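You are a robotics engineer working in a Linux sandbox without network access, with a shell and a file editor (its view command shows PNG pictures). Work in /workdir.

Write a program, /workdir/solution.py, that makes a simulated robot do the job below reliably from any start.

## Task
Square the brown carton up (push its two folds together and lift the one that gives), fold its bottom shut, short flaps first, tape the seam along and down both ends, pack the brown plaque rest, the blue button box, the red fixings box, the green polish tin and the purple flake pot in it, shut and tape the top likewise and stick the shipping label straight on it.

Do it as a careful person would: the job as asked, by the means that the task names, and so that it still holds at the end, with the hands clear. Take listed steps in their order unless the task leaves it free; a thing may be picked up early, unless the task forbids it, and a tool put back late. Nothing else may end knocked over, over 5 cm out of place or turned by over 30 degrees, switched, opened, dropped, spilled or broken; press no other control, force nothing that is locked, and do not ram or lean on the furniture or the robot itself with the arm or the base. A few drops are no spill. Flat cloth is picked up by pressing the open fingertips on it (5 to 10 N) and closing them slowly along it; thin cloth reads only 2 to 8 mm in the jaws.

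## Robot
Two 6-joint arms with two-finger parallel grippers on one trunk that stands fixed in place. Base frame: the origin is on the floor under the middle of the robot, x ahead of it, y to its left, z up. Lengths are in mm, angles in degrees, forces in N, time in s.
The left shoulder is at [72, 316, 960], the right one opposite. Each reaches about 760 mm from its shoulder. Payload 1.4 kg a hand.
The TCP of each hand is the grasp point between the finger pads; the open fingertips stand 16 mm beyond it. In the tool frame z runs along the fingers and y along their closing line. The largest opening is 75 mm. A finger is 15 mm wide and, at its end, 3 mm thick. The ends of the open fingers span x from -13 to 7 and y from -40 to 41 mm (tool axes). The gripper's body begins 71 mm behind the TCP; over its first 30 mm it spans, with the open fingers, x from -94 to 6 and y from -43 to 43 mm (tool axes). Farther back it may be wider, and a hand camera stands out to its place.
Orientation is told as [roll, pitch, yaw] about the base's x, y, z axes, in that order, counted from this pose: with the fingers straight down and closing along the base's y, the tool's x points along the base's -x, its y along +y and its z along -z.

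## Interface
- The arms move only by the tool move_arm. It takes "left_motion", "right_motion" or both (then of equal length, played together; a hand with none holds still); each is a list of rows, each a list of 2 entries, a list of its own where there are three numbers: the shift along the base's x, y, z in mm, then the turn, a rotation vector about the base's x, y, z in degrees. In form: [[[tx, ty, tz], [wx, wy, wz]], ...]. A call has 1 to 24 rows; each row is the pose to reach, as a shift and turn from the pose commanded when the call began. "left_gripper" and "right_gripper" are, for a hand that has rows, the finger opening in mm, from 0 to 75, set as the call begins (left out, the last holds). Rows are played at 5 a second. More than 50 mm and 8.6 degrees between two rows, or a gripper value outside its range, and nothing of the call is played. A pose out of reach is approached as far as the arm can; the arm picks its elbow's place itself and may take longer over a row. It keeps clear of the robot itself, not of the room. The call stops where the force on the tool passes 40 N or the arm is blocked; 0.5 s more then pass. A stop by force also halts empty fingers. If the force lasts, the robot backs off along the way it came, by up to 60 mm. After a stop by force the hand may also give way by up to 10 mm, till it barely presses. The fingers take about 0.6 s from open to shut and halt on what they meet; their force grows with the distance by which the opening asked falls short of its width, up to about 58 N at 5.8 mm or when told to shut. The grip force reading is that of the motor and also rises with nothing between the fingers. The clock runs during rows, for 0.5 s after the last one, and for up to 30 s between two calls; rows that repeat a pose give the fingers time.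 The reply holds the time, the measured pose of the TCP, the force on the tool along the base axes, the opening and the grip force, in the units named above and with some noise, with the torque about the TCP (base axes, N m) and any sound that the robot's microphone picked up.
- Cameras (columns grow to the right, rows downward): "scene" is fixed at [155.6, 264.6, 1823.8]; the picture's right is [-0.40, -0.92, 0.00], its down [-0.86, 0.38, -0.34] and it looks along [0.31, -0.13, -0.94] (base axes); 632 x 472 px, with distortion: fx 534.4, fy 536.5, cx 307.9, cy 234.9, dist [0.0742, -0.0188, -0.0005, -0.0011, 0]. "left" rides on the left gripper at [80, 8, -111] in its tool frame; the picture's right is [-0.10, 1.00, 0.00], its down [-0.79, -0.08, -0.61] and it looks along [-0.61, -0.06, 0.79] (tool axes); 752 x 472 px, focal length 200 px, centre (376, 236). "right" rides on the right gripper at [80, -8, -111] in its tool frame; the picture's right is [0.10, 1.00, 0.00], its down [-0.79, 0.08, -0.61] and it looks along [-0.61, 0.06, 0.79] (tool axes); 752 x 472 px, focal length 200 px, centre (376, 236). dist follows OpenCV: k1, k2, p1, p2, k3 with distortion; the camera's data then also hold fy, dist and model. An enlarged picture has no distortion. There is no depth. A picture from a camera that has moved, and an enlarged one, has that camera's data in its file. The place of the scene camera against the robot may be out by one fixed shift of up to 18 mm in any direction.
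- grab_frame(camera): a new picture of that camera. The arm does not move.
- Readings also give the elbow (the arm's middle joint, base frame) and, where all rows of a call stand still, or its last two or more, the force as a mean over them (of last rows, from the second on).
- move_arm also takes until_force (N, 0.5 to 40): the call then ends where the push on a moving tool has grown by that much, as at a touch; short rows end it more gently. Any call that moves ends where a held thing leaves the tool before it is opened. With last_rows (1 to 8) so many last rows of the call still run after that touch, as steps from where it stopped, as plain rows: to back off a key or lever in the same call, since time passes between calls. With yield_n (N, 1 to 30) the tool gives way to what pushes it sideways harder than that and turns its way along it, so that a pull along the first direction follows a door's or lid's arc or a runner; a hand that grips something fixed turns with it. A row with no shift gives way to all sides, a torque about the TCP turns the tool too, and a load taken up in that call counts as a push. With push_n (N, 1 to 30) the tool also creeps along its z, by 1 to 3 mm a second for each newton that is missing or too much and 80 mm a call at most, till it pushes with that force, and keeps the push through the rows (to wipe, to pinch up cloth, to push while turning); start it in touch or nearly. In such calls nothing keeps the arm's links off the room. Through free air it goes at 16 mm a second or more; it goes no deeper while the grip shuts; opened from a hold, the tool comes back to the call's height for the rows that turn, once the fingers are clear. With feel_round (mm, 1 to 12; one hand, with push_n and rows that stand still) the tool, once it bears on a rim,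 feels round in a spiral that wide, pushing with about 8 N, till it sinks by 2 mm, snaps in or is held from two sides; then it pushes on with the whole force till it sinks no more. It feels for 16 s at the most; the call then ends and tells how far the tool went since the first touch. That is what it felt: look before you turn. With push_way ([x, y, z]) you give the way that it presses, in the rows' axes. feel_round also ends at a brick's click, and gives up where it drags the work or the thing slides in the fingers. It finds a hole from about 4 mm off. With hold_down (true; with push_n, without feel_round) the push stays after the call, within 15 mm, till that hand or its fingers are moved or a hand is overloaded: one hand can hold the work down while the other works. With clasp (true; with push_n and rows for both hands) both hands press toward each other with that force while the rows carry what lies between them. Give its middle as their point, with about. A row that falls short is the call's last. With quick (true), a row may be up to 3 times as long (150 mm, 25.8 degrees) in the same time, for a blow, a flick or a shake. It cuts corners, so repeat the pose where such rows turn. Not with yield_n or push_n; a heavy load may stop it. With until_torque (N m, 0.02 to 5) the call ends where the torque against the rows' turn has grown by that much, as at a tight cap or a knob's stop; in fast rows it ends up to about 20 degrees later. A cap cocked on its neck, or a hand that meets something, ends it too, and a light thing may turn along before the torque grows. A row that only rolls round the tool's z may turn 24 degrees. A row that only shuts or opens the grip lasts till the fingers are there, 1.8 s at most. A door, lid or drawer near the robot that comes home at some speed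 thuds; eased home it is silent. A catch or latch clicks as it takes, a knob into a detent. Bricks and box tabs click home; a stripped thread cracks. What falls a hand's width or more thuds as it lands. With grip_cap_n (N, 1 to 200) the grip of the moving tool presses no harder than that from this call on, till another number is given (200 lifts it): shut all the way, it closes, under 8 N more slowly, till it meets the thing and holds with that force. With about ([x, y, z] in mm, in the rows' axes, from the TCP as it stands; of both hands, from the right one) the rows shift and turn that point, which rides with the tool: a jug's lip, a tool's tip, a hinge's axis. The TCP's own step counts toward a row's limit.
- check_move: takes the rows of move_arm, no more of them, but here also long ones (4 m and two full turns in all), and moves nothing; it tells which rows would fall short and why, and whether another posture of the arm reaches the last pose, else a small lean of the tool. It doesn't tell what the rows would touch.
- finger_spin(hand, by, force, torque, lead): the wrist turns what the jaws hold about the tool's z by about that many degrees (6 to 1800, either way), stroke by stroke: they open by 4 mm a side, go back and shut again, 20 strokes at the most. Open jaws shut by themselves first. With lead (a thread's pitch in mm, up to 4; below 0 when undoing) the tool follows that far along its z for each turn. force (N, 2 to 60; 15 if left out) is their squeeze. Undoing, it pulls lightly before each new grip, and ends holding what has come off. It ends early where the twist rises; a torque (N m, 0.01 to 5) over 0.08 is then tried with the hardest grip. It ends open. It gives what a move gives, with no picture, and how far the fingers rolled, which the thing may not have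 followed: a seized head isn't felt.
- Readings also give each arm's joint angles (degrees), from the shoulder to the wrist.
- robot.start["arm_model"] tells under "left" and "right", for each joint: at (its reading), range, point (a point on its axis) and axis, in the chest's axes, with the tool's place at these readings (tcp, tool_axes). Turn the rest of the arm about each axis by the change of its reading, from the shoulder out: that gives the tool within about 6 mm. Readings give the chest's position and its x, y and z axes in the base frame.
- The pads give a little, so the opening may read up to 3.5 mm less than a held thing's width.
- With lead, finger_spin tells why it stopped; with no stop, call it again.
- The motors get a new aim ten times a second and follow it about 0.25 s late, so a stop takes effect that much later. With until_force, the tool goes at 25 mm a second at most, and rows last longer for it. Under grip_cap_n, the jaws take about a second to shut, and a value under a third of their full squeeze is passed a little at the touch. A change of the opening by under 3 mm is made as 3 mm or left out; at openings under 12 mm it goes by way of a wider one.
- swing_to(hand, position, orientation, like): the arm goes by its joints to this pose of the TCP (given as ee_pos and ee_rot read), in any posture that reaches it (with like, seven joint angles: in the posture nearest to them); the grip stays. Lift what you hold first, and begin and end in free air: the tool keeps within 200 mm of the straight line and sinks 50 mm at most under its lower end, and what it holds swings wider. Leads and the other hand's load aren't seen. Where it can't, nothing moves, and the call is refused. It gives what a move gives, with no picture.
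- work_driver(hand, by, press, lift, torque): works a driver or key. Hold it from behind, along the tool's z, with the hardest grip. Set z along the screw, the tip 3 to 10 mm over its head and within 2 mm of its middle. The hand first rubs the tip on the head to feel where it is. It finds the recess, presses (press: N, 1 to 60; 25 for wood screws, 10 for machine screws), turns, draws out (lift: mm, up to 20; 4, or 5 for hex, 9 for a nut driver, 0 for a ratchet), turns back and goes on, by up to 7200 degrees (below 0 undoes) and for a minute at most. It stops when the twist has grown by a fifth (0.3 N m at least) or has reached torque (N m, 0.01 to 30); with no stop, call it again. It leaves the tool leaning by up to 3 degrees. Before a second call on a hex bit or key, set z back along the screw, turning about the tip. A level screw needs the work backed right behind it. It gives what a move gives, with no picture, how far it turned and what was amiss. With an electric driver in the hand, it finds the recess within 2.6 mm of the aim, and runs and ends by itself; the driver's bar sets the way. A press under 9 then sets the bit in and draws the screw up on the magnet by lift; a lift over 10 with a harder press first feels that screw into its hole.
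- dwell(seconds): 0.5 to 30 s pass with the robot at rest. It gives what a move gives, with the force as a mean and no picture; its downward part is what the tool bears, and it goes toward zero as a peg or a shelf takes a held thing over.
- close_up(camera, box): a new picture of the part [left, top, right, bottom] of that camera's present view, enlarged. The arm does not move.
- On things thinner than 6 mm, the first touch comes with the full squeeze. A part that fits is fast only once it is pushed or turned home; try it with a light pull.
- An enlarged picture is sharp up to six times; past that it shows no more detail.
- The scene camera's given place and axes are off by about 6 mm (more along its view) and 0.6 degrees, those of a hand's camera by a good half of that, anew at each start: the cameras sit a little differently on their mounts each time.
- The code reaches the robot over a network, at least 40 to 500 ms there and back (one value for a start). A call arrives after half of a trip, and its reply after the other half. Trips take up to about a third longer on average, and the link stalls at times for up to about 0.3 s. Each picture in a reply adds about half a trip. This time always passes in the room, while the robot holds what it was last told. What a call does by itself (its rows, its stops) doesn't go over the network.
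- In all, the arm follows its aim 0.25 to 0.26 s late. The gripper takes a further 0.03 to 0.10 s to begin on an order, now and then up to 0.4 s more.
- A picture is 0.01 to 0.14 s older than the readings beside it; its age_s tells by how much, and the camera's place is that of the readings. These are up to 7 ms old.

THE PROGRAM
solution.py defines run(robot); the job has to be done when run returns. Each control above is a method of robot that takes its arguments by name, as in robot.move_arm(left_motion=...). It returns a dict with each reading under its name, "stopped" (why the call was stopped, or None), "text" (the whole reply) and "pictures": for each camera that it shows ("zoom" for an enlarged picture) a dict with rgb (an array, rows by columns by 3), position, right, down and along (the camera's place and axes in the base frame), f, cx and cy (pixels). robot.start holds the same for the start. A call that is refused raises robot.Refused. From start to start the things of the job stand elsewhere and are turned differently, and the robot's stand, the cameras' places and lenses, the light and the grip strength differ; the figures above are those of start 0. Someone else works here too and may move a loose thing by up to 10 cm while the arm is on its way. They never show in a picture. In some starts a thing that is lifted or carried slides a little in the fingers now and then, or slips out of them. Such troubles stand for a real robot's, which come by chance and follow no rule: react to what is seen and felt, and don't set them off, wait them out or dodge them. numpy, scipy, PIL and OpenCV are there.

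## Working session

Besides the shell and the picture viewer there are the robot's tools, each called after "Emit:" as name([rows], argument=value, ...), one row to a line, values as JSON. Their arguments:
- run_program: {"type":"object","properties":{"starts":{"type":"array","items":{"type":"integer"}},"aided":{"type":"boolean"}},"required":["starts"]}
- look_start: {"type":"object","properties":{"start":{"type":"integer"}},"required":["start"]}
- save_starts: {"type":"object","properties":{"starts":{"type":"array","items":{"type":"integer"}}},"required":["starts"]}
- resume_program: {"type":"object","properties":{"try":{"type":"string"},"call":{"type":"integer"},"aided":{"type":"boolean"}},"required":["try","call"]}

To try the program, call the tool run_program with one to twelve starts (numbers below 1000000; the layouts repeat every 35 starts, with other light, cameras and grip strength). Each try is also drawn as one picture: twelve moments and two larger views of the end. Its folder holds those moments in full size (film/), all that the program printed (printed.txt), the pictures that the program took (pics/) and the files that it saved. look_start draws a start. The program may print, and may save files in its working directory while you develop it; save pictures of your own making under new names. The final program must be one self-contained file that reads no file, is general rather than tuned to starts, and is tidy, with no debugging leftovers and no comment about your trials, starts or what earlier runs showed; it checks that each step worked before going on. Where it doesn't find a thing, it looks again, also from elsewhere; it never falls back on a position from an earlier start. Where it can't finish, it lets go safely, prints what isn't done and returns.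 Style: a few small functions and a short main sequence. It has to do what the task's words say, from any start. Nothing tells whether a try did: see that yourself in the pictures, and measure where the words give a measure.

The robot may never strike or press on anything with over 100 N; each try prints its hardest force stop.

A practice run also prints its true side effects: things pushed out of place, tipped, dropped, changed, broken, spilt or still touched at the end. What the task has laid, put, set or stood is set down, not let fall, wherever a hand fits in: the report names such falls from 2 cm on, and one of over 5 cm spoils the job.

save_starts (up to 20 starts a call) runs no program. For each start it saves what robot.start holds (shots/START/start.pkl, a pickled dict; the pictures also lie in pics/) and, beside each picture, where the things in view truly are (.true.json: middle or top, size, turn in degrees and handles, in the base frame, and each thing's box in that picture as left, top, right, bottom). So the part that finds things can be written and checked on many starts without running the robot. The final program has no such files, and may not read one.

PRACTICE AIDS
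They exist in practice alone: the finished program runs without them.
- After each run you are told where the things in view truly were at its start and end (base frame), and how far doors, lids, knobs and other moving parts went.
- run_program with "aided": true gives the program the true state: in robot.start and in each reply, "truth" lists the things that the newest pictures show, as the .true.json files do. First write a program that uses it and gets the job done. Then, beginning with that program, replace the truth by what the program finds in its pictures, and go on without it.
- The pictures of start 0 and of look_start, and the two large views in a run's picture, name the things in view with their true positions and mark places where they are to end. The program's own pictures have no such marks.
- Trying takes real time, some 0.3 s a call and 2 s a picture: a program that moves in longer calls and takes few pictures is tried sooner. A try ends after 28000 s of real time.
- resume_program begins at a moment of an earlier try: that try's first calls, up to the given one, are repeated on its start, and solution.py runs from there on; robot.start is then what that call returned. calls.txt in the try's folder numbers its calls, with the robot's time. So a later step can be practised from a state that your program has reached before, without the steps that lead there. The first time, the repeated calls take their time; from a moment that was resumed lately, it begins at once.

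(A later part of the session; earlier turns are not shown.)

```bash
cd /workdir/dev; cat src/4_steps.py
```

```text
# ---------------------------------------------------------------- the bench

class Bench:
    """Where the things of the job were last seen, and where the carton is worked on."""

    def __init__(self, rig):
        views = survey(rig)
        points = adjust(rig, views)

        def find(faces, guess, reach, twist):
            for view in views:
                view.eye, view.axes = rig.camera_pose(view.camera, view.joints, rig.errors[view.camera])
            return fit([overhead(views, faces[0][0][0, 2])], faces, guess, reach, twist)[0]

        self.carton = find(FLAT_CARTON, Place(450, 0, 0), 200, 40)
        x, y, z = ((points - self.carton.at()) @ self.carton.axes).T
        rig.table = rig.table + (np.median(z[(abs(x) < 130) & (abs(y) < 200)]) - 13.5) * Z
        self.board = find(PACKING_BOARD, Place(470, -380, 0), 200, 20)
        self.gun = find(GUN, self.board, 200, 40)
        self.label = find(label_shape(LABEL_HEIGHT), self.board, 150, 15)
        self.items = {item: find(item.shape(), Place(480, 400, 0), 320, item.twist) for item in ITEMS}
        self.order = find(ORDER_BOARD, Place(*np.mean(list(self.items.values()), 0)[:2], self.items[ITEMS[0]].yaw), 40, 5)
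        x, y, z = points.T
        self.plan(find(TABLE_EDGE, Place(300, 0, 0), 140, 6).x, np.percentile(np.r_[x[(x > 540) & (abs(y + 30) < 110) & (z > 40)], 900], 5))

    def plan(self, table_edge, free_to):
        edge = max(self.board.at(-170, 140)[1], self.board.at(170, 140)[1], self.gun.at(39, 10)[1] + 52)
        goods = np.concatenate([rim(item.shape(), place) for item, place in self.items.items()])
        self.obstacles = np.r_[goods, rim(ORDER_BOARD, self.order), rim(PACKING_BOARD, self.board), rim(GUN, self.gun),
                               rim(TABLE_EDGE, Place(free_to - 15, 0, 0))]
        self.spot = Place(max(table_edge + 100, 415), max(edge + 220, min(goods[:, 1].min() - 240, 0)), 0)
        self.taping = Place(max(np.clip(free_to - 190, 425, 445), table_edge + 70), max(edge + 120, -45), -81)
        self.packing = self.spot._replace(x=min(self.spot.x, self.taping.x - 10))
        self.turning = self.spot._replace(y=max(self.spot.y, edge + 258))
        self.flat = max((Place(x, y, 0) for x in np.arange(max(table_edge + 60, 290), 530, 10)
                         for y in edge + np.arange(200, 270, 3)), key=self.ease_of_opening)

    def ease_of_opening(self, flat):
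        """Room for the flat carton and for a finger beside each fold, less a little for lying off the spot."""
        x, y, z = ((self.obstacles - flat.at()) @ flat.axes).T
        carton = np.maximum(abs(x) - 130, abs(y) - 200)
        fingers = np.max([abs(y) - np.where(y > 0, 214 + z, 220 + .3 * z), -12 - x, x - 8 - z], axis=0)
        return min(carton.min(), fingers.min(), 14) - abs(vec(*flat) - self.spot) @ (.08, .02, .5)


def see_carton(rig, bench, shapes, guess=None):
    guess = guess or bench.carton
    stand_back(rig, bench.spot.y)
    state, bench.carton = locate(rig, "carton", shapes, guess)
    return state


# ---------------------------------------------------------------- squaring up

def finger(hand, lean, yaw=0):
    """Fingers that lean in from the hand's own side."""
    return pointing(yaw, 0, -SIDE[hand] * lean)


def drag_flat(rig, start, goal):
    def press(hand, place, height, force=0):
        return place.aim((0, 130 * SIDE[hand], height), place.axes.T @ DOWN, -force * Z)

    rig.both(press, [(start, 130), (start, 25)], grip=0)
    beyond = Place(*(goal.at() + 8 * unit(goal.at() - start.at()))[:2], goal.yaw)
    rig.both(press, [(start, 10, 5)] * 3 + [(beyond, 10, 5), (goal, 16)], step=10)
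    rig.both(press, [(goal, 130)])


def left_fold(base, shear, force=0):
    y, z = np.interp(shear, (45, 75, 110), (122, 117, 135)), np.interp(shear, (45, 75), (1, 30))
    return base.aim((0, y, z), finger("left", np.interp(shear, (70, 110), (28, 50))), -force * Y)


def prise(rig, base):
    """Pushes the two folds together and lifts the right one as it gives. `base` is the wall on the table."""
    def at_fold(hand, shear, force=0, away=0, up=0):
        along, out = vec(0, -cos(shear), sin(shear)), vec(0, -sin(shear), -cos(shear))
        fold, share = WIDTH * along - LENGTH / 2 * Y, np.interp(shear, (30, 90), (0, 1))
        point = fold + (1 - share) * vec(0, -5, -6) + share * (6 * out - 16 * along + 3 * Z)
        aim = base.aim(point, finger("right", np.interp(shear, (20, 90), (0, 15))), force * unit(122 * Y - fold))
        aim = aim if hand == "right" else left_fold(base, min(shear, 52), force)
        return aim.shifted(vec(0, SIDE[hand] * away, felt_table[hand] + up))

    felt_table = dict.fromkeys(SIDE, 0)
    rig.both(at_fold, [(2, 0, 11, 120), (2, 0, 11, 30)], grip=0)
    rig.both(at_fold, [(2, 0, 11, -11)], step=8, rest=1)
    felt_table = {hand: min(rig.where(hand)[2] - 1, 5) for hand in SIDE}
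    rig.both(at_fold, [(2, 0, 11), *np.linspace((2, 0), (3.5, 10), 5)], step=12)
    if rig.span() < 385:
        raise Stopped("a finger has missed its fold")
    rig.both(at_fold, [*np.linspace((4, 13), (6, 24), 5), (8, 25)], step=12)
    rig.both(at_fold, [(12, 22), (20, 14), (30, 9), (45, 6), (60, 5), (75, 4)], step=20)
    rig.both(at_fold, [(60,), (45,), (30,), (20,), (15, 0, 15, 10), (15, 0, 15, 110)])


def overbend(rig, base, shear, goal, seconds):
    """Takes the raised fold between two fingers and bends the walls well past square, so that they spring back to it."""
    def top_fold(place, angle, push=0, press=0, away=0):
        y = np.interp(angle, (60, 90, 110), (42, 31, 24)) - LENGTH / 2 - WIDTH * cos(angle)
        return place.aim((0, y - away, WIDTH * sin(angle) + 7 + away), finger("right", np.interp(angle, (110, 150), (30, 0))),
                         push * Y - press * Z, TIP + 20 * Y)

    stop = left_fold(base, shear)
    rig.grip("right", 40)
    rig.move([stop.shifted(vec(0, y, z)) for y, z in ((40, 150), (12, 10), (0, 0))],
             [top_fold(base, shear, away=away) for away in (70, 25, 0)])
    stages = [(base, angle) for angle in (45, 60, 75) if angle > shear] + [(goal, angle) for angle in (90, 100, 110)]
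    rig.move([left_fold(place, angle, 3) for place, angle in stages],
             [top_fold(place, angle, 3, np.interp(angle, (90, 110), (3, 10))) for place, angle in stages], step=25)
    rig.move(rig.shifted("left", vec(0, 40, 20), vec(0, 90, 60), vec(0, 170, 130)), [top_fold(goal, 115, 0, 8)])
    rig.move(right=[top_fold(goal, 125, 0, 4), top_fold(goal, 135, 0, 4)], step=8)
    rig.wait(seconds)
    rig.move(right=[top_fold(goal, angle, away=away) for angle, away in ((120, 0), (110, 0), (100, 0), (90, 8), (80, 15), (75, 50))],
             step=20)


SHEARS = {shear: lying(standing(FLAP, shear=shear), FLAP + DEPTH / 2, shear) for shear in range(10, 110, 8)}
SHEARS[2] = [(corners - WIDTH / 2 * Y, None) for corners, _ in FLAT_CARTON]


def square_up(rig, bench):
    guess, most = bench.carton.moved(y=WIDTH / 2), 2
    for attempt in range(10):
        shear = see_carton(rig, bench, {shear: faces for shear, faces in SHEARS.items() if shear <= most}, guess)
        guess, flat = bench.carton, bench.carton.moved(y=-WIDTH / 2)
        if shear > 80:
            return
        with rig.backing_off():
            if shear > 10:
                guess, most = bench.spot._replace(x=np.clip(bench.spot.x, flat.x - 40, flat.x + 40)), 110
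                overbend(rig, bench.carton, shear, guess, 5 if shear < 50 else 12)
            elif bench.ease_of_opening(flat) > bench.ease_of_opening(bench.flat) - 3 - 3 * attempt:
                most = 42
                prise(rig, bench.carton)
            else:
                guess = bench.flat.moved(y=WIDTH / 2)
                drag_flat(rig, flat, bench.flat)
    raise Failed("the carton does not stay square")


# ---------------------------------------------------------------- moving the carton

BOTTOM_UP, UPRIGHT = FLAP, 2


def tip_forward(rig, start, hold, goal, set_down):
    """Clasps the short walls at `hold` (x, z), gives the carton a quarter turn and stands it on the goal."""
    def clasp(hand, place, point, pitch, force=8, away=0, spread=60):
        s = SIDE[hand]
        return place.aim((point[0], s * (LENGTH / 2 + CARD + away), point[1]), pointing(90 * s, -spread, s * pitch),
                         -s * force * Y, TIP_EDGE)

    # A low hold leaves the last degrees to the table, so that the hands stay above what lies beside the carton.
    short = np.interp(set_down[1], (100, 130), (18, 0))
    touch = set_down + (hold[1] * (cos(short) - 1) - set_down[1] * sin(short), hold[1] * sin(short))
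    last = 22 - short
    rig.grip("left", 52)
    rig.grip("right", 0)
    rig.both(clasp, [(start, (hold[0], 205), -50, 0, 60, 40), (start, hold + (0, 8), -68, 0, 20, 40)])
    rig.both(clasp, [(start, hold, -68, 0), (start, hold, -68)], step=15, rest=2)
    rig.both(clasp, [(start, hold + (0, 40), -68), (goal, (0, 205), -53), (goal, (touch[0], 205), -23),
                     (goal, touch + (0, 30), last)], step=25)
    rig.both(clasp, [(goal, touch, last), (goal, set_down, last, 5, 0, 60 - short / 2)], step=10, rest=2)
    rig.both(clasp, [(goal, set_down, last, 0, 0, 60 - short / 2), (goal, set_down + (0, 10), last, 0, 10, 35)], step=15)
    rig.both(clasp, [(goal, set_down + (0, 80), 10, 0, 55, 45)])


def slide(rig, floor, half, way):
    """Pinches two opposite walls, `half` from the middle, and leads the carton along the way."""
    def pinch(hand, place, force=0, away=0, up=0):
        s = SIDE[hand]
        aim = place.aim((0, s * (half + CARD + away), max(92, floor + 35) + up), DOWN, -s * force * Y)
        return aim._replace(axes=finger(hand, 55 - up / 4, .8 * place.yaw + 10 * s))

    rig.both(pinch, [(way[0], 0, 50, 60), (way[0], 0, 20)], grip=0)
    rig.both(pinch, [(way[0],)] + [(place, 5) for place in way] + [(way[-1],)], step=18)
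    rig.both(pinch, [(way[-1], 0, 20), (way[-1], 0, 50, 60)])


def bring(rig, bench, floor, faces, goal):
    """Slides and turns the standing carton to the goal, an eighth of a turn at a time."""
    for _ in range(7):
        start = bench.carton
        if start.near(goal, 12, 3.5):
            return
        error = goal.yaw - start.yaw
        first = wrap(start.yaw + 8 * np.sign(error), 90) - 8 * np.sign(error)
        last = np.clip(first + error, -45, 45)
        pivot = bench.packing if abs(error) > 10 else start
        end = goal if last == first + error else pivot
        way = [start._replace(yaw=first)] + [Place(*p) for p in np.linspace((start.x, pivot.y, first), (*pivot[:2], last), 5)]
        with rig.backing_off():
            slide(rig, floor, (LENGTH if abs(wrap(start.yaw - first, 180)) < 45 else WIDTH) / 2, way + [end._replace(yaw=last)])
        see_carton(rig, bench, {0: faces}, end._replace(yaw=start.yaw + last - first))
    raise Failed("the carton cannot be slid into place")


def turn_over(rig, bench, before, after, hold, set_down):
    for _ in range(3):
        with rig.backing_off():
            tip_forward(rig, bench.carton, vec(*hold), bench.turning, vec(*set_down))
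        if see_carton(rig, bench, {False: before, True: after}, bench.turning):
            return
    raise Failed("the carton cannot be turned over")


def stand_bottom_up(rig, bench):
    turn_over(rig, bench, SHEARS[90], standing(BOTTOM_UP), (0, 138), (50, 136))


def stand_upright(rig, bench):
    on_its_side = lying(standing(UPRIGHT), UPRIGHT + DEPTH / 2)
    bring(rig, bench, BOTTOM_UP, taped(BOTTOM_UP), bench.turning)
    turn_over(rig, bench, taped(BOTTOM_UP), on_its_side, (-15, 143), (8, 103))
    turn_over(rig, bench, on_its_side, standing(UPRIGHT), (-40, 138), (50, 95))


# ---------------------------------------------------------------- flaps and tape

def at_flap(hand, place, hinge, axes, angle, force, away, radius):
    inward = -SIDE[hand] * Y
    along, out = inward * sin(angle) + Z * cos(angle), Z * sin(angle) - inward * cos(angle)
    point = hinge[1] * Z - hinge[0] * inward + radius * along + (CARD + away) * out
    return place._replace(yaw=wrap(place.yaw, 90)).aim(point, axes, -force * out, TIP_EDGE)


def fold_short_flaps(rig, bench, floor):
    """Bends both short flaps far in, so that they spring back to about level."""
    def flap(hand, angle, force=0, away=0):
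        axes = pointing(-90 * SIDE[hand], np.interp(angle, (0, 90, 135, 160), (60, 45, 30, 10)))
        return at_flap(hand, bench.carton, (LENGTH / 2, floor + DEPTH), axes, angle, force, away, 57)

    for _ in range(3):
        with rig.backing_off():
            rig.both(flap, [(-20, 0, 50), (-20, 0, 10)], grip=0)
            rig.both(flap, [(0,), (22, 2), (45, 3), (68, 3), (90, 3), (110, 3), (130, 3), (150, 3)], step=20)
            rig.wait(22)
            rig.both(flap, [(110,), (85,), (70, 0, 30), (30, 0, 70)])
        if see_carton(rig, bench, {angle: standing(floor, (angle, 0)) for angle in (0, 50, 72, 79, 82, 85, 88)}) > 75:
            return
    raise Failed("the short flaps do not stay folded")


def holding(seam, top, y=-8, up=0, force=11, against=0):
    return seam.aim((-10, y, top + 2 + up), finger("left", 58, 5), vec(against, 0, -force))


def fold_long_flaps(rig, bench, floor):
    """Shuts both long flaps and leaves the left finger on the seam."""
    def flap(hand, angle, force=0, away=0):
        return at_flap(hand, bench.carton, (WIDTH / 2, floor + DEPTH + 2), finger(hand, 58, 12 * SIDE[hand]), angle, force, away, 57)

    seam, top = bench.carton.moved(yaw=90), floor + DEPTH + 4
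    rig.both(flap, [(0, 0, 60), (0, 0, 15)], grip=0)
    rig.both(flap, [(0,), (22, 3)], step=20)
    for force in range(9, 26, 4):
        rig.both(flap, [(28, force)], rest=6)
        if rig.span() < 113:
            break
    else:
        raise Stopped("the long flaps jam on the short ones")
    rig.both(flap, [(50, 4), (68, 3), (90, 6)], step=20)
    rig.wait(8)
    rig.move([holding(seam, top, 25, 8, 0), holding(seam, top, -8, 8, 0), holding(seam, top)], step=12)
    rig.move(right=rig.shifted("right", vec(0, -15, 30), vec(0, -80, 70)) + [watching("right", seam.y)], rest=1)


GUN_GRIP, GUN_HAND = vec(-55, -18, 0), pointing(0, 14)
GUN_MIDDLE, ROLLER = (vec((35, -5, 0), (142, -47, 0)) - GUN_GRIP) @ GUN_HAND


def at_gun(place, up=0):
    return place.aim(GUN_GRIP + (GUN_HEIGHT + up) * Z, GUN_HAND, at=ZERO)


def handle_outline(rig):
    """The pixels that the gripped red handle takes up in the right hand's picture."""
    red, green, blue = np.float32(rig.look("right").rgb[:215, 250:500]).transpose(2, 0, 1)
    blobs = cv2.findContours(np.uint8(.6 * red + blue > 2 * green), cv2.RETR_EXTERNAL, cv2.CHAIN_APPROX_SIMPLE)[0]
    if not blobs:
        raise Stopped("the tape gun is not in the hand")
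    return cv2.fillConvexPoly(np.zeros(red.shape), cv2.convexHull(max(blobs, key=cv2.contourArea)), 1) > 0


def take_gun(rig, bench):
    """Lifts the gun, from its board or from the table, and takes it anew if it swivels in the fingers."""
    shapes = {level: [(corners + level * Z, colour) for corners, colour in GUN] for level in (0, -BOARD)}
    place = bench.gun
    for _ in range(7):
        rig.move(right=[at_gun(place, 170)], grip=55, rest=1)
        guess, (level, place) = place, locate(rig, "tape gun", shapes, place, ["right"], twist=30)
        if not place.near(guess, 20, 10):
            continue
        rig.move(right=[at_gun(place, 50), at_gun(place, level)], step=25, rest=1)
        if rig.take("right", Load(at_gun(bench.gun), 22, 3.2, GUN_MIDDLE)):
            seated = handle_outline(rig)
            rig.move(right=[at_gun(place, 10), at_gun(place, 200)], step=30, rest=2)
            if (handle_outline(rig) ^ seated).sum() < .25 * seated.sum():
                return
        rig.put_back("right")
    raise Failed("the tape gun cannot be gripped")


def run_tape(rig, seam, top):
    """Rolls a strip up the far wall, along the seam and down the near wall. Tells whether it did not snap before the cut."""
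    def roller(x, z, slope, force=ZERO, place=seam):
        return place.aim((x, 0, top + z), turn(90 * X) @ turn(-slope * Z) @ GUN_HAND, force, ROLLER)

    def roll(held_at, stages, step):
        rig.heard = ""
        rig.move([holding(seam, top, held_at, against=-stage[3][0] if stage[3:] else 0) for stage in stages],
                 [roller(*stage) for stage in stages], step=step)
        return "rip" in rig.heard and "snap" not in rig.heard

    wall, edge = LENGTH / 2 + 15, LENGTH / 2 - 8
    beside = roller(110, 45, 48, place=seam.moved(0, -170, -20))
    rig.swing(right=beside)
    rig.move(right=[roller(wall + 20, 40, 60)])
    roll(-8, [(wall + 17, -68, 76)], 15)
    whole = roll(-8, [(wall, -68, 76, -7 * X)] * 2 + [(wall, -10, 68, -7 * X)], 5)
    whole &= roll(-8, [(wall + 3, -10, 68), (wall + 3, 22, 60), (edge, 22, 55), (edge, 12, 55, -7 * Z), (50, 12, 52, -8 * Z)], 9)
    rig.move([holding(seam, top, y, 25, 0) for y in (-3, 50)] + [holding(seam, top, 50)], step=15)
    whole &= roll(50, [(40, 12, 52, -9 * Z), (-edge, 12, 45, -9 * Z), (-edge, 18, 45), (-wall - 5, 18, 40), (-wall - 5, -14, 36)], 10)
    whole &= roll(50, [(-wall, -14, 36, 9 * X), (-wall, -45, 35, 9 * X)], 5)
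    roll(50, [(-wall, -60, 35, 9 * X), (-wall, -60, 49, 8 * X), (-wall, -60, 60, 8 * X)], 5)
    roll(50, [(-wall - 22, -60, 60), (-wall - 22, 30, 55)], 15)
    rig.move(rig.shifted("left", vec(0, 10, 40), vec(0, 100, 80)), [roller(-80, 45, 50), beside])
    return whole


def is_taped(rig, seam, top):
    """Whether tape, warmer in colour than the card, lies on both sides of the whole seam and down the near wall."""
    middles = [seam.at(x, 0, top) for x in range(-110, 111, 10)] + [seam.at(-LENGTH / 2 - CARD, 0, top - z) for z in (14, 24, 34)]
    points = np.array(middles)[:, None] + np.r_[-12:-3, 4:13, -60:-51, 52:61][:, None] * seam.axes[:, 1]
    view = rig.look("right", points.reshape(-1, 3))
    rgb = sample(view.rgb, view.pixels(points)) + 1.0
    warmth = np.log(rgb[..., 0] / rgb[..., 2]).reshape(len(points), 4, -1).mean(2)
    return (warmth[:, :2].min(1) - warmth[:, 2:].mean(1)).min() > .06


def shut_and_tape(rig, bench, floor):
    fold_short_flaps(rig, bench, floor)
    held = {angle: standing(floor, (90 if angle else 86, angle)) for angle in (0, 50, 90)}
    free = {**held, 78: standing(floor, (90, 78)), 90: taped(floor)}
    fold, top = 0, floor + DEPTH + 4
    for _ in range(6):
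        bring(rig, bench, floor, free[fold], bench.taping)
        whole = False
        with rig.backing_off():
            fold_long_flaps(rig, bench, floor)
            fold, bench.carton = locate(rig, "carton", held if fold < 78 else {90: free[90]}, bench.carton, ["scene", "right"])
            if fold != 90:
                raise Stopped("a long flap has sprung up")
            take_gun(rig, bench)
            whole = run_tape(rig, bench.carton.moved(yaw=90), top)
        rig.put_back("right")
        fold = see_carton(rig, bench, {90: free[90]} if whole else free)
        if whole and is_taped(rig, bench.carton.moved(yaw=90), top):
            return
    raise Failed("no whole strip of tape stays on the seam")


def shut_bottom(rig, bench):
    bring(rig, bench, BOTTOM_UP, standing(BOTTOM_UP), bench.spot)
    shut_and_tape(rig, bench, BOTTOM_UP)


def shut_top(rig, bench):
    bring(rig, bench, UPRIGHT, SPREAD[-40], bench.packing)
    shut_and_tape(rig, bench, UPRIGHT)
```

```bash
cd /workdir/dev; cat src/5_pack.py src/9_main.py; cat harness.py | head -60
```

```text
# ---------------------------------------------------------------- packing

PAD, GRIP_HEIGHT = 8 * Z, 15
SPREAD = {angle: standing(UPRIGHT, (angle, 0)) for angle in (-35, -40)}
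# Each thing's place in the carton, with the tilt and lean at which the hand fits in there.
BERTHS = dict(zip(ITEMS, [(40, 30, 0, 12), (-24, 55, -7, 0), (38, -76, 38, 8), (-24, -80, 40, 0), (-24, -24, 12, 0)]))


def spread_flaps(rig, bench):
    """Bends the short flaps outward to let a hand in."""
    def flap(hand, angle, up=0):
        point = (0, SIDE[hand] * (LENGTH / 2 - 4 + 55 * sin(angle)), UPRIGHT + DEPTH + 55 * cos(angle) + up)
        return bench.carton.aim(point, finger(hand, 10))

    for _ in range(3):
        with rig.backing_off():
            rig.both(flap, [(-45, 80), (-45,)], grip=0)
            rig.both(flap, [(0,), (30,), (60,), (90,)], step=20, rest=10)
            rig.both(flap, [(30, 10), (30, 90)])
        if see_carton(rig, bench, {0: standing(UPRIGHT), **SPREAD}) < 0:
            return
    raise Failed("the short flaps do not stay spread")


def from_shoulder(place):
    """The place's distance and direction from the left arm's foot."""
    return np.hypot(place.x - 60, place.y - 300), np.degrees(np.arctan2(place.y - 300, place.x - 60))


def lies_in(place, area, length, width):
    x, y, _ = (place.at() - area.at()) @ area.axes
    return abs(x) < length / 2 and abs(y) < width / 2


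def floor_under(bench, item, place):
    return BOARD * lies_in(place, bench.order, 200 + item.width, 320 + item.width)


def grasp_for(rig, bench, item, place):
    """A grasp within reach and clear of the carton, tilted as nearly as may be as for packing: tilt and aim."""
    yaws = place.yaw + vec(0, 180) if item.outline is rectangle else from_shoulder(place)[1] + vec(0, -30, 30, -60, -90)
    bulges = vec((-95, 45, -60), (-95, -45, -60), (100, 20, -130), (100, -10, -130)) - PAD
    height = floor_under(bench, item, place) + GRIP_HEIGHT
    for tilt in sorted(range(-6, 52, 3), key=lambda tilt: abs(tilt - BERTHS[item][2])):
        for lean in (0, 7, -7):
            for yaw in yaws:
                aim = Aim(place.at(z=height + abs(lean) / 3), pointing(yaw, tilt, lean), at=PAD)
                if rig.room("left", aim) > 1 and (aim.point + bulges @ aim.axes.T)[:, 1].min() > bench.carton.y + 185:
                    return tilt, aim


def draw_nearer(rig, item, place):
    """Hooks a fingertip over the far edge of the thing, near one end, and rakes it toward the arm."""
    def hook(back, up, force=ZERO):
        lean = np.interp(distance + beyond - back, (600, 700, 745), (28, 48, 66))
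        return hitch.aim((beyond - back, 0, BOARD + item.height + up), pointing(90, 0, -lean), force)

    hitch = min((place.moved(end * .25 * item.length) for end in (1, -1)), key=from_shoulder)
    distance, direction = from_shoulder(hitch)
    hitch, way = hitch._replace(yaw=direction), np.interp(distance, (520, 700), (60, 130))
    beyond = 11 + next(x for x in range(item.length) if not lies_in(hitch.moved(x), place, item.length, item.width))
    rig.move([hook(30, 120), hook(0, 20)], grip=0)
    rig.move([hook(0, -4, -Z), hook(10, -4, vec(-2, 0, -2)), hook(way, -6, vec(-2, 0, -2)), hook(way, 10)], step=8)
    rig.move([hook(way, 100)])
    return Place(*(place.at() - way * hitch.axes[:, 0])[:2], place.yaw)


def take_item(rig, bench, item):
    """Grips the thing and gives the hand's tilt."""
    place = bench.items[item]
    for _ in range(10):
        guess, (distance, direction) = place, from_shoulder(place)
        rig.move([guess._replace(yaw=direction).aim((-60, 0, 230), pointing(0, np.interp(distance, (450, 720), (0, 45))))],
                 grip=min(item.width + 24, 75), rest=1)
        shapes = {"lying": item.shape(floor_under(bench, item, guess))}
        _, place = locate(rig, item.name, shapes, guess, ["left"], twist=item.twist, clutter=corners_of(SPREAD, bench.carton))
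        bench.items[item] = place
        if not place.near(guess, 30):
            continue
        grasp = grasp_for(rig, bench, item, place)
        if not grasp:
            place = draw_nearer(rig, item, place)
            continue
        tilt, aim = grasp
        rig.move([aim.shifted(190 * Z), aim.shifted(60 * Z)])
        rig.move([aim], step=9, rest=1)
        if rig.take("left", Load(aim, item.width), 15):
            return tilt
        rig.grip("left", 75)
        rig.move(rig.shifted("left", 190 * Z))
    raise Failed(f"the {item.name} cannot be gripped")


def put_item(rig, carton, item, taken_at):
    """Lowers the thing to its berth. Taken at another tilt, it lands on one end and swivels flat in the fingers."""
    def inside(up, slant=0, share=1):
        shift = item.length / 2 * vec(0, np.sign(slant) * (cos(slant) - 1), sin(abs(slant)))
        return carton.aim(vec(share * x, y, 2 * CARD + GRIP_HEIGHT + up) + shift, pointing(-90, tilt, lean), at=PAD)

    x, y, tilt, lean = BERTHS[item]
    rig.move(rig.shifted("left", 30 * Z, 210 * Z))
    rig.swing(left=inside(215, taken_at - tilt, .5))
    rig.move([inside(110, 0, .5), inside(25, taken_at - tilt)], step=30)
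    rig.move([inside(0, share * (taken_at - tilt)) for share in (1, .5, 0)], step=8, rest=1)
    rig.grip("left", item.width + 9)
    rig.move([inside(45), inside(110, 0, .5), inside(225, 0, .5)], step=30)


def pack_item(rig, bench, item):
    tilt = 0
    for _ in range(5):
        with rig.backing_off():
            if not rig.holds("left"):
                tilt = take_item(rig, bench, item)
            try:
                put_item(rig, bench.carton, item, tilt)
            finally:
                bench.items[item] = Place(*rig.where("left")[:2], bench.items[item].yaw)
        see_carton(rig, bench, SPREAD)
        if not rig.holds("left") and lies_in(bench.items[item], bench.carton, WIDTH, LENGTH):
            return
    raise Failed(f"the {item.name} cannot be packed")


def pack(rig, bench):
    bring(rig, bench, UPRIGHT, standing(UPRIGHT), bench.packing)
    spread_flaps(rig, bench)
    for item in sorted(ITEMS, key=lambda item: from_shoulder(bench.items[item])):
        pack_item(rig, bench, item)


# ---------------------------------------------------------------- the label

TOP = UPRIGHT + DEPTH + 4


def take_label(rig, bench):
    def at_end(x, z):
        return bench.label.aim((x, 0, LABEL_HEIGHT + z), pointing(-90, 0, 57))

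    shapes = {"on the feeder": label_shape(LABEL_HEIGHT)}
    rig.swing(right=at_end(-70, 110), rest=1)
    seen = locate(rig, "label", shapes, bench.label, ["right"])
    for height in (4, 0, 8):
        bench.label = seen[1]
        rig.move(right=[at_end(-90, 50), at_end(-78, height)], grip=36, rest=1)
        rig.move(right=[at_end(-42, height)], step=10, rest=1)
        rig.grip("right", 0)
        rig.move(right=[at_end(x, z) for x, z in ((-41, 15), (-38, 35), (-30, 60), (-40, 100), (-60, 140))], step=6, rest=1)
        seen = glimpse(rig, shapes, bench.label, ["right"], 20, 10)
        if not seen:
            return
    raise Failed("the label cannot be taken off its feeder")


def stick_label(rig, goal):
    """Lays the hanging label down from its far end, holds it while the fingers leave, and dabs it on."""
    def hang(x, z):
        return goal.aim((x, 0, TOP + z), pointing(-90, 0, 65))

    def dab(x, z=2, force=6, y=0):
        return goal.aim((x, y, TOP + z), finger("left", 50), -force * Z)

    rig.move([dab(40, 60, 0, 110)], rig.shifted("right", 30 * Z) + [hang(-35, 150), hang(-35, 90)], rest=1)
    rig.move(right=[hang(-33, 65), hang(-33, 45), hang(-37, 25), hang(-41, 10)], step=6)
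    rig.move([dab(20, 30, 0), dab(20)], step=15, rest=2)
    rig.move(right=[hang(-41, 14)], grip=12, rest=3)
    rig.move(right=[hang(-75, 20)], step=6)
    rig.move(right=[hang(-120, 60)])
    for last, x in ((20, -5), (-5, -28), (-28, -48), (-48, 45)):
        rig.move([dab(last, 22, 0), dab(x, 22, 0), dab(x)], step=15, rest=1)
    rig.move([dab(45, 25, 0), dab(40, 60, 0, 110)])


def label(rig, bench):
    take_label(rig, bench)
    bench.carton = locate(rig, "carton", {"taped": taped(UPRIGHT)}, bench.carton, ["scene", "left"])[1]
    goal = bench.carton.moved(38, 0, 90)
    with rig.backing_off():
        stick_label(rig, goal)
    stand_back(rig, bench.spot.y)
    if not locate(rig, "label", {"stuck on": label_shape(TOP)}, goal, reach=30)[1].near(goal, 25, 8):
        raise Failed("the label does not lie straight on the carton")


# ---------------------------------------------------------------- the job

STEPS = [("square the carton up", square_up), ("stand it bottom up", stand_bottom_up), ("shut and tape its bottom", shut_bottom),
         ("stand it upright", stand_upright), ("pack it", pack), ("shut and tape its top", shut_top), ("label it", label)]


def let_go(rig):
    with suppress(Failed):
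        rig.draw_back()
    for hand in SIDE:
        with suppress(Failed):
            rig.put_back(hand)
    with suppress(Failed):
        stand_back(rig)


def run(robot):
    rig, to_do = Rig(robot), list(STEPS)
    try:
        bench = Bench(rig)
        while to_do:
            to_do[0][1](rig, bench)
            del to_do[0]
        print("The carton is packed, taped and labelled.")
    except Failed as failure:
        print(f"Giving up: {failure}. Not done: {', '.join(name for name, _ in to_do)}.")
        let_go(rig)
import sys,os,pickle,time,traceback,copy
np.set_printoptions(precision=1,suppress=True,linewidth=170)
sys.stdout=open('log.txt','w',buffering=1)
H=dict(n=0,truth={},fresh={},t0=time.time(),seen={})
_call=Rig.call; _look=Rig.look; _best=best_fit; _glimpse=glimpse
def call(s,c,**k):
    H['n']+=1; r=_call(s,c,**k); H['t']=s.reply.get('time',0)
    notes=[l[:170] for l in r.get('text','').split('\n') if not l.startswith(('left_','right_','time','chest')) and 'joints allow' not in l and 'stops so far' not in l] if c not in('grab_frame','close_up') else []
    if notes: print('  NOTE',H['n'],notes)
    if c in('move_arm','dwell'): print('    .',H['n'],'t%.0f'%H['t'],[f.name+':%d'%f.lineno for f in traceback.extract_stack() if f.name not in('call','play','move','both','swing','grip','wait','roll','take')][-1],*['%s %s e%s F%s w%.0f'%(h[0],s.where(h,s.aim[h].at).round().astype(int),(s.where(h,s.aim[h].at)-s.aim[h].point).round().astype(int),np.round(s.reply[h+'_wrist_force']).astype(int),s.width(h)) for h in SIDE if h+'_motion' in k])
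    if r.get('truth') and c in('grab_frame','close_up'): H['fresh']={x['name'].replace('brown carton ','').replace('brown carton','carton'):x for x in r['truth']}; H['truth'].update(H['fresh']); H['seen'].update(H['fresh'])
    if c=='move_arm' and H.get('film'): snap(s)
    if c=='move_arm' and H.get('gun') and 'right' in s.load: print('  GUN',s.look('right').n)
    return r
def cart(T):
    out=''
    for a,b in (('left wall','right wall'),('carton','back wall')):
        if a in T and b in T: out=' true %s'%((vec(*T[a]['centre'])+T[b]['centre'])/2).astype(int)
    if 'carton' in T: out+=' yaw %d tilt %d'%(T['carton']['yaw'],T['carton']['tilt'])
    return out+' '+' '.join('%s%d'%(''.join(w[0] for w in n.split()[:2]),x['now']) for n,x in sorted(T.items()) if 'now' in x and n not in('left wall','back wall') and (abs(x['now'])>=1 or 'wall' in n))
def snap(rig,cam=None,at=None,r=None):
    f=H.get('film') or (0,(430,0,80),260,'scene',()); c=vec(*(at if at is not None else f[1])); r=r or f[2]
    v=rig.look(cam or f[3],c+r*vec(X,-X,Y,-Y)*(.75,1,0)); T=v.truth
    print('   snap',v.n,cart(T),*['| %s %s y%d t%d'%(n[:10],vec(*x['centre']).astype(int),x.get('yaw',0),x.get('tilt',0)) for n,x in T.items() if any(w in n for w in f[4]) and 'centre' in x]); return v
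def film(n,at=(430,0,80),r=260,cam='scene',names=()):
    global MOST_ROWS
    MOST_ROWS=n or 24; H['film']=n and (n,at,r,cam,names)
def look(s,cam,points=None):
    v=_look(s,cam,points); v.n=H['n']; v.truth=H['fresh']; os.makedirs('pk',exist_ok=True)
    d=dict(v.__dict__); d['rgb']=cv2.imencode('.png',d['rgb'])[1]; pickle.dump(d,open('pk/%03d_%s.pkl'%(H['n'],cam),'wb')); return v
def glimpse(rig,*a,**k):
    L=sys._getframe(1).f_locals; H['name']=L.get('name','label'); H['seen']={}; return _glimpse(rig,*a,**k)
def best_fit(views,shapes,guess,reach,twist):
    t=time.process_time(); R=_best(views,shapes,guess,reach,twist); r=(R[0],*R[1]); T=H['seen']; out=''
    pickle.dump(([v.n for v in views],shapes,tuple(guess),reach,twist,r[0],tuple(r[1]),r[2],H['name']),open('pk/%03d.fit'%H['n'],'wb'))
    if H['name']=='carton' and T: out=cart(T)
    else: out=''.join(' true %s yaw %s tilt %s'%(x.get('centre'),x.get('yaw'),x.get('tilt')) for n,x in T.items() if H['name'] in n and 'feeder' not in n)
    print('SEE',H['n'],'t%.0f'%H['t'],H['name'],r[0],vec(*r[1]),'off',vec(*r[1])-guess,'s%.2f cpu%.0f'%(r[2],time.process_time()-t)+out); return R
Rig.call=call; Rig.look=look
def keep(rig,bench,label):
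    H['rb']=rig,bench
    d={k:v for k,v in rig.__dict__.items() if k not in('robot','reply','wide')}; d['aim']={h:tuple(a) for h,a in rig.aim.items()}; d['wide']={c:v.__dict__ for c,v in rig.wide.items()}
    d['load']={h:(tuple(l[0]),)+tuple(l[1:]) for h,l in rig.load.items()}; d['obstacles']=getattr(bench,'obstacles',None); b={k:tuple(v) for k,v in bench.__dict__.items() if isinstance(v,Place)}
    pickle.dump((d,b,[tuple(p) for p in bench.items.values()],{k:v for k,v in rig.reply.items() if k!='pictures'}),open('state_%d.pkl'%H['n'],'wb')); print('==',H['n'],'t%.0f'%H['t'],'real %.0f'%(time.time()-H['t0']),label)
def resumed(robot,run,n):
    d,b,items,reply=pickle.load(open(f'/workdir/runs/{run}/state_{n}.pkl','rb')); rig=Rig.__new__(Rig); rig.__dict__=d; rig.robot=robot; rig.reply=reply; H['n']=n; H['t']=reply['time']
    rig.aim={h:Aim(*a) for h,a in d['aim'].items()}; rig.load={h:Load(Aim(*l[0]),*l[1:]) for h,l in d['load'].items() if len(l)==4}
    for c,x in list(d['wide'].items()): rig.wide[c]=View.__new__(View); rig.wide[c].__dict__=x
    bench=Bench.__new__(Bench); bench.__dict__={k:Place(*v) for k,v in b.items()}; bench.items={i:Place(*p) for i,p in zip(ITEMS,items)}; bench.obstacles=d.pop('obstacles',None); bench.__dict__.setdefault('packing',bench.spot); H['rb']=rig,bench; return rig,bench
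def kept(f):
    def g(rig,bench,*a,**k): keep(rig,bench,f.__name__); return f(rig,bench,*a,**k)
    return g
for _n in 'turn_over bring fold_short_flaps fold_long_flaps take_gun take_item'.split(): globals()[_n]=kept(globals()[_n])
STEPS=[(a,kept(f)) for a,f in STEPS]
def rest_of(rig,bench,first,last=99):
    for _,f in STEPS[first:last]: f(rig,bench)
_let_go=let_go
def let_go(rig):
    print('EXC failed',['%s:%d'%(f.name,f.lineno) for f in traceback.extract_tb(sys.exc_info()[2])][-7:])
    if 'rb' in H: keep(*H['rb'],'failed')
```

```bash
cd /workdir; sed -i s/N0/68/ solution.py; grep -n -E "^ +\. (6[0-9]|7[0-9]) |NOTE (6|7)[0-9] |SEE (6|7)[0-9] " runs/070_start13/log.txt | cut -c1-220; ls runs/070_start13/state_* | head -3
```

```text
27:    . 60 t102 prise:851 l [345 168   0] e[-4 -1 10] F[-2  8 25] w0 r [ 325 -269   -2] e[-7  1 10] F[ 1  0 30] w0
28:    . 61 t104 prise:853 l [345 159   3] e[-4  1  2] F[ 2 17 10] w0 r [ 334 -250    3] e[2 9 1] F[ 1 -9 -1] w0
29:    . 62 t106 prise:856 l [341 150   3] e[-7 -8  3] F[-1 27  7] w0 r [ 335 -251   15] e[3 6 0] F[  0 -26  -1] w0
30:    . 63 t109 prise:857 l [346 158   4] e[-3  1 -3] F[ 0  4 -3] w0 r [ 336 -135  149] e[-1 -4 -1] F[-1 -3  2] w0
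31:    . 64 t112 prise:858 l [355 171 107] e[ 6 -2 -4] F[ 0  0 -1] w0 r [ 337 -266  144] e[ 5  2 -2] F[ 0  0 -1] w0
32:    . 65 t115 stand_back:566 l [331 219 369] e[ 1  0 -1] F[ 1  0 -1] w0 r [ 330 -323  368] e[ 0 -2 -2] F[ 1  1 -2] w0
33:SEE 68 t115 carton 18 [342.5  40.   -2.9] off [-1.2  4.1 -0.5] s0.80 cpu5 true [340 -46 768] yaw -94 tilt 0 rw17
34:    . 69 t122 overbend:869 r [ 330 -322  368] e[ 0 -2 -2] F[-1  0 -1] w40
35:    . 70 t126 overbend:870 l [342 165   3] e[-6  3  2] F[-1  4  5] w0 r [ 319 -205   58] e[-11  -6  -1] F[-1 -5  2] w40
36:  NOTE 71 ['stopped in row 16 (right hand): the force on the tool passed its limit at 48 N (the readings are from after the stop); the commanded pose is now the measured one']
37:    . 71 t130 overbend:873 l [367 126   2] e[-11  42 -28] F[1 5 4] w0 r [ 359 -119  188] e[-19 -30  21] F[ 2 -4 15] w40
39:    . 72 t132 draw_back:394 l [377 146 240] e[ 9 -4 -4] F[ 1  0 -2] w0
40:    . 73 t133 draw_back:394 r [ 361 -166  231] e[  0  -5 -12] F[ 1  0 -1] w40
41:    . 74 t136 stand_back:566 l [331 215 371] e[ 1 -4  1] F[ 2 -1  3] w0 r [ 329 -329  360] e[ -1  -8 -10] F[ 2 -1  0] w40
42:SEE 79 t137 carton 18 [370.9  51.2  -0.8] off [ -7.4 102.1  -0.8] s0.55 cpu11 true [371 -39 771] yaw -92 tilt 0 rw19
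runs/070_start13/state_102.pkl
runs/070_start13/state_109.pkl
runs/070_start13/state_117.pkl
```

Emit:
resume_program(try="070_start13", call=68, aided=true)

```text
start 13: the program ran to its end; ended at 157 s after 56 calls; force stops 0; side effects: none; picture: runs/071_start13/film.png
truly, at the start (base frame, mm): brown carton middle [386.0, 9.0, 742.0], turned -91.0 degrees; brown plaque rest middle [408.0, 269.0, 767.0], turned 93.0 degrees; brown carton inside top [341.0, 10.0, 828.0], turned -91.0 degrees; blue button box middle [650.0, 236.0, 769.0], turned 93.0 degrees; red fixings box middle [561.0, 317.0, 770.0], turned 93.0 degrees; green polish tin middle [485.0, 233.0, 766.0], turned 93.0 degrees; purple flake pot middle [563.0, 212.0, 774.0], turned 93.0 degrees; shipping label middle [406.0, -495.0, 830.0], turned -89.0 degrees; label feeder middle [432.0, -495.0, 792.0], turned -89.0 degrees; packing board middle [450.0, -423.0, 747.0], turned -89.0 degrees; red tape gun middle [448.0, -337.0, 784.0], turned 1.0 degrees; brown carton right bottom flap middle [291.0, -193.0, 745.0], turned to -0.0 degrees (shut 90.0, open 0.0); brown carton back bottom flap middle [288.0, -158.0, 752.0], turned to 0.0 degrees (shut 90.0, open 0.0); brown carton back wall middle [382.0, -160.0, 752.0], turned to 178.0 degrees (shut 90.0, open 0.0); brown carton back top flap middle [476.0, -162.0, 752.0], turned to 0.0 degrees (shut 90.0, open 0.0)
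truly, at the end (base frame, mm): brown carton middle [387.0, -67.0, 742.0], turned -94.0 degrees; brown plaque rest middle [410.0, 281.0, 767.0], turned 91.0 degrees; brown carton inside top [342.0, -64.0, 828.0], turned -94.0 degrees; blue button box middle [650.0, 239.0, 769.0], turned 90.0 degrees; red fixings box middle [565.0, 323.0, 770.0], turned 91.0 degrees; green polish tin middle [486.0, 242.0, 766.0], turned 91.0 degrees; purple flake pot middle [563.0, 218.0, 774.0], turned 91.0 degrees; shipping label middle [406.0, -495.0, 830.0], turned -89.0 degrees; brown carton right wall middle [379.0, -186.0, 829.0], turned to 91.6 degrees (shut 90.0, open 0.0); brown carton right top flap middle [469.0, -192.0, 829.0], turned to -0.0 degrees (shut 90.0, open 0.0); brown carton right bottom flap middle [289.0, -181.0, 829.0], turned to 0.0 degrees (shut 90.0, open 0.0); brown carton back wall middle [387.0, -62.0, 915.0], turned to 88.4 degrees (shut 90.0, open 0.0); red tape gun middle [448.0, -337.0, 784.0], turned 1.0 degrees; brown carton left wall middle [394.0, 57.0, 829.0], turned to 91.6 degrees (shut 90.0, open 0.0); brown carton back top flap middle [481.0, -68.0, 915.0], turned to 0.1 degrees (shut 90.0, open 0.0); brown carton back bottom flap middle [293.0, -56.0, 915.0], turned to 0.1 degrees (shut 90.0, open 0.0)
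truly, parts that move: brown carton right bottom flap turns from 90 (shut) to 0 (open) degrees: -0 at the start, -0 to -0 on the way, 0 at the end; brown carton back bottom flap turns from 90 (shut) to 0 (open) degrees: 0 at the start, 0 to 0.1 on the way, 0.1 at the end; brown carton back wall turns from 90 (shut) to 0 (open) degrees: 178 at the start, 45 to 178 on the way, 88.4 at the end; brown carton back top flap turns from 90 (shut) to 0 (open) degrees: 0 at the start, 0 to 0.1 on the way, 0.1 at the end; brown carton left wall turns from 90 (shut) to 0 (open) degrees: 2 at the start, 2 to 131.8 on the way, 91.6 at the end; brown carton left top flap turns from 90 (shut) to 0 (open) degrees: 0 at the start, 0 to 0 on the way, -0 at the end; brown carton front top flap turns from 90 (shut) to 0 (open) degrees: 0 at the start, 0 to 0 on the way, 0 at the end; brown carton left bottom flap turns from 90 (shut) to 0 (open) degrees: 0 at the start, 0 to 0 on the way, -0 at the end
```

```bash
cd /workdir; ls runs | tail -3; cut -c1-200 runs/071_start13/log.txt | head -70
```

```text
070_start5
070_start7
071_start13
    . 69 t116 main:1440 l [331 219 371] e[0 0 2] F[-1 -1 -3] w0 r [ 330 -322  368] e[0 0 1] F[ 0  1 -2] w0
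    . 72 t119 stand_back:571 l [332 221 370] e[2 2 0] F[-2  0 -2] w0 r [ 331 -323  369] e[ 1 -2 -1] F[-1  2 -3] w0
SEE 75 t119 carton 18 [342.   41.   -2.9] off [18.   2.9 -2.9] s0.81 cpu1 true [340 -46 768] yaw -94 tilt 0 rw17
    . 76 t122 overbend:881 r [ 330 -323  370] e[ 0 -2  0] F[-1  1 -2] w40
   snap 77  true [340 -46 768] yaw -94 tilt 0 rw17
    . 78 t123 overbend:881 r [ 330 -323  370] e[ 0 -2  0] F[-1  1 -2] w40
   snap 79  true [340 -46 768] yaw -94 tilt 0 rw17
    . 80 t124 overbend:882 l [331 214 305] e[-17  51 304] F[0 0 1] w0 r [ 317 -296  300] e[-13 -97 241] F[-1 -1  0] w40
   snap 81  true [340 -46 768] yaw -94 tilt 0 rw17
    . 82 t126 overbend:882 l [338 208 240] e[-10  46 239] F[0 0 0] w0 r [ 319 -283  227] e[-11 -85 168] F[-1  0  0] w40
   snap 83  true [340 -46 768] yaw -94 tilt 0 rw17
    . 84 t127 overbend:882 l [344 206 173] e[ -4  43 172] F[-1  0 -1] w0 r [ 323 -272  155] e[ -7 -73  96] F[0 0 0] w40
   snap 85  true [340 -46 768] yaw -94 tilt 0 
    . 86 t128 overbend:882 l [343 191  83] e[-5 28 82] F[ 1 -1  0] w0 r [ 327 -247  109] e[ -4 -49  50] F[0 0 1] w40
   snap 87  true [340 -46 768] yaw -94 tilt 0 
    . 88 t130 overbend:882 l [342 165   4] e[-6  2  3] F[-1  1  3] w0 r [ 322 -205   59] e[-8 -7 -1] F[-1 -4  2] w40
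   snap 89  true [341 -42 762] yaw -94 tilt 0 rw12
    . 90 t131 overbend:885 l [344 165   2] e[-38  81 -28] F[-4  4  6] w0 r [ 327 -188   95] e[-55 -99 -71] F[ -1 -11   3] w41
   snap 91  true [343 -34 782] yaw -93 tilt 0 rw26
    . 92 t132 overbend:885 l [346 172   8] e[-36  88 -22] F[ 0  7 -5] w0 r [ 326 -147  139] e[-56 -59 -28] F[  0 -15  12] w41
   snap 93  true [344 -11 806] yaw -94 tilt 1 rw46
    . 94 t134 overbend:885 l [351 170  17] e[-31  86 -13] F[-2 19  0] w0 r [ 331 -118  164] e[-51 -29  -3] F[ -4 -12  16] w40
   snap 95  true [348   5 823] yaw -95 tilt 3 rw62
    . 96 t135 overbend:885 l [373 114   7] e[ -9  30 -23] F[-3 18  0] w0 r [ 366 -145  181] e[-16 -56  14] F[-3 -9 20] w40
   snap 97  true [375 -35 826] yaw -93 tilt 1 rw72
    . 98 t136 overbend:885 l [381  88  21] e[-1  4 -9] F[ 0  3 -2] w0 r [371 -93 174] e[-11  -4   8] F[-1  1 12] w41
   snap 99  true [384 -19 838] yaw -94 tilt 6 rw107
    . 100 t137 overbend:885 l [381  84  26] e[-1  0 -4] F[-1  2 -1] w0 r [373 -77 168] e[-9 12  1] F[-1  2 10] w41
   snap 101  true [385 -10 837] yaw -94 tilt 7 rw116
    . 102 t138 overbend:887 l [388 148  64] e[   6 -106  -96] F[ 0  0 -2] w0 r [375 -70 157] e[-7  5 -5] F[-3  1  6] w40
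   snap 103  true [386 -11 819] yaw -94 tilt 0 rw117
    . 104 t140 overbend:887 l [386 227 132] e[  4 -27 -28] F[ 1  0 -1] w0 r [375 -70 156] e[-7  5 -5] F[-2  2  6] w40
   snap 105  true [386 -11 819] yaw -94 tilt 0 rw117
    . 106 t140 overbend:887 l [386 251 157] e[ 4 -3 -3] F[ 1  1 -1] w0 r [375 -70 156] e[-7  5 -5] F[-4  2  6] w40
   snap 107  true [386 -11 819] yaw -94 tilt 0 rw117
    . 108 t142 overbend:888 r [375 -53 146] e[ -7 -26  19] F[-4  1  4] w40
   snap 109  true [386  -3 814] yaw -94 tilt 0 rw124
    . 110 t143 overbend:888 r [377 -35 134] e[-5 -9  7] F[-4  0  1] w40
   snap 111  true [388   4 807] yaw -94 tilt 0 rw131
    . 112 t144 overbend:888 r [377 -28 126] e[-5 -1 -1] F[-3 -3  7] w40
   snap 113  true [388   7 803] yaw -94 tilt 0 rw135
    . 114 t150 overbend:889
    . 115 t151 overbend:890 r [381 -66 152] e[ -1 163 -70] F[4 0 0] w40
   snap 116  true [389 -21 815] yaw -94 tilt 0 rw122
    . 117 t153 overbend:890 r [ 383 -102  168] e[  1 127 -53] F[ 2  0 -1] w40
   snap 118  true [388 -38 823] yaw -94 tilt 0 rw109
    . 119 t154 overbend:890 r [ 385 -150  180] e[  3  78 -41] F[ 0  0 -2] w40
   snap 120  true [387 -61 828] yaw -94 tilt 0 rw94
    . 121 t155 overbend:890 r [ 385 -198  196] e[  3  30 -26] F[ 1  0 -2] w40
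   snap 122  true [387 -64 828] yaw -94 tilt 0 rw91
    . 123 t156 overbend:890 r [ 384 -229  219] e[ 2 -1 -2] F[-2  0 -1] w40
   snap 124  true [387 -64 828] yaw -94 tilt 0 rw91
== 124 t156 real 169 end
```

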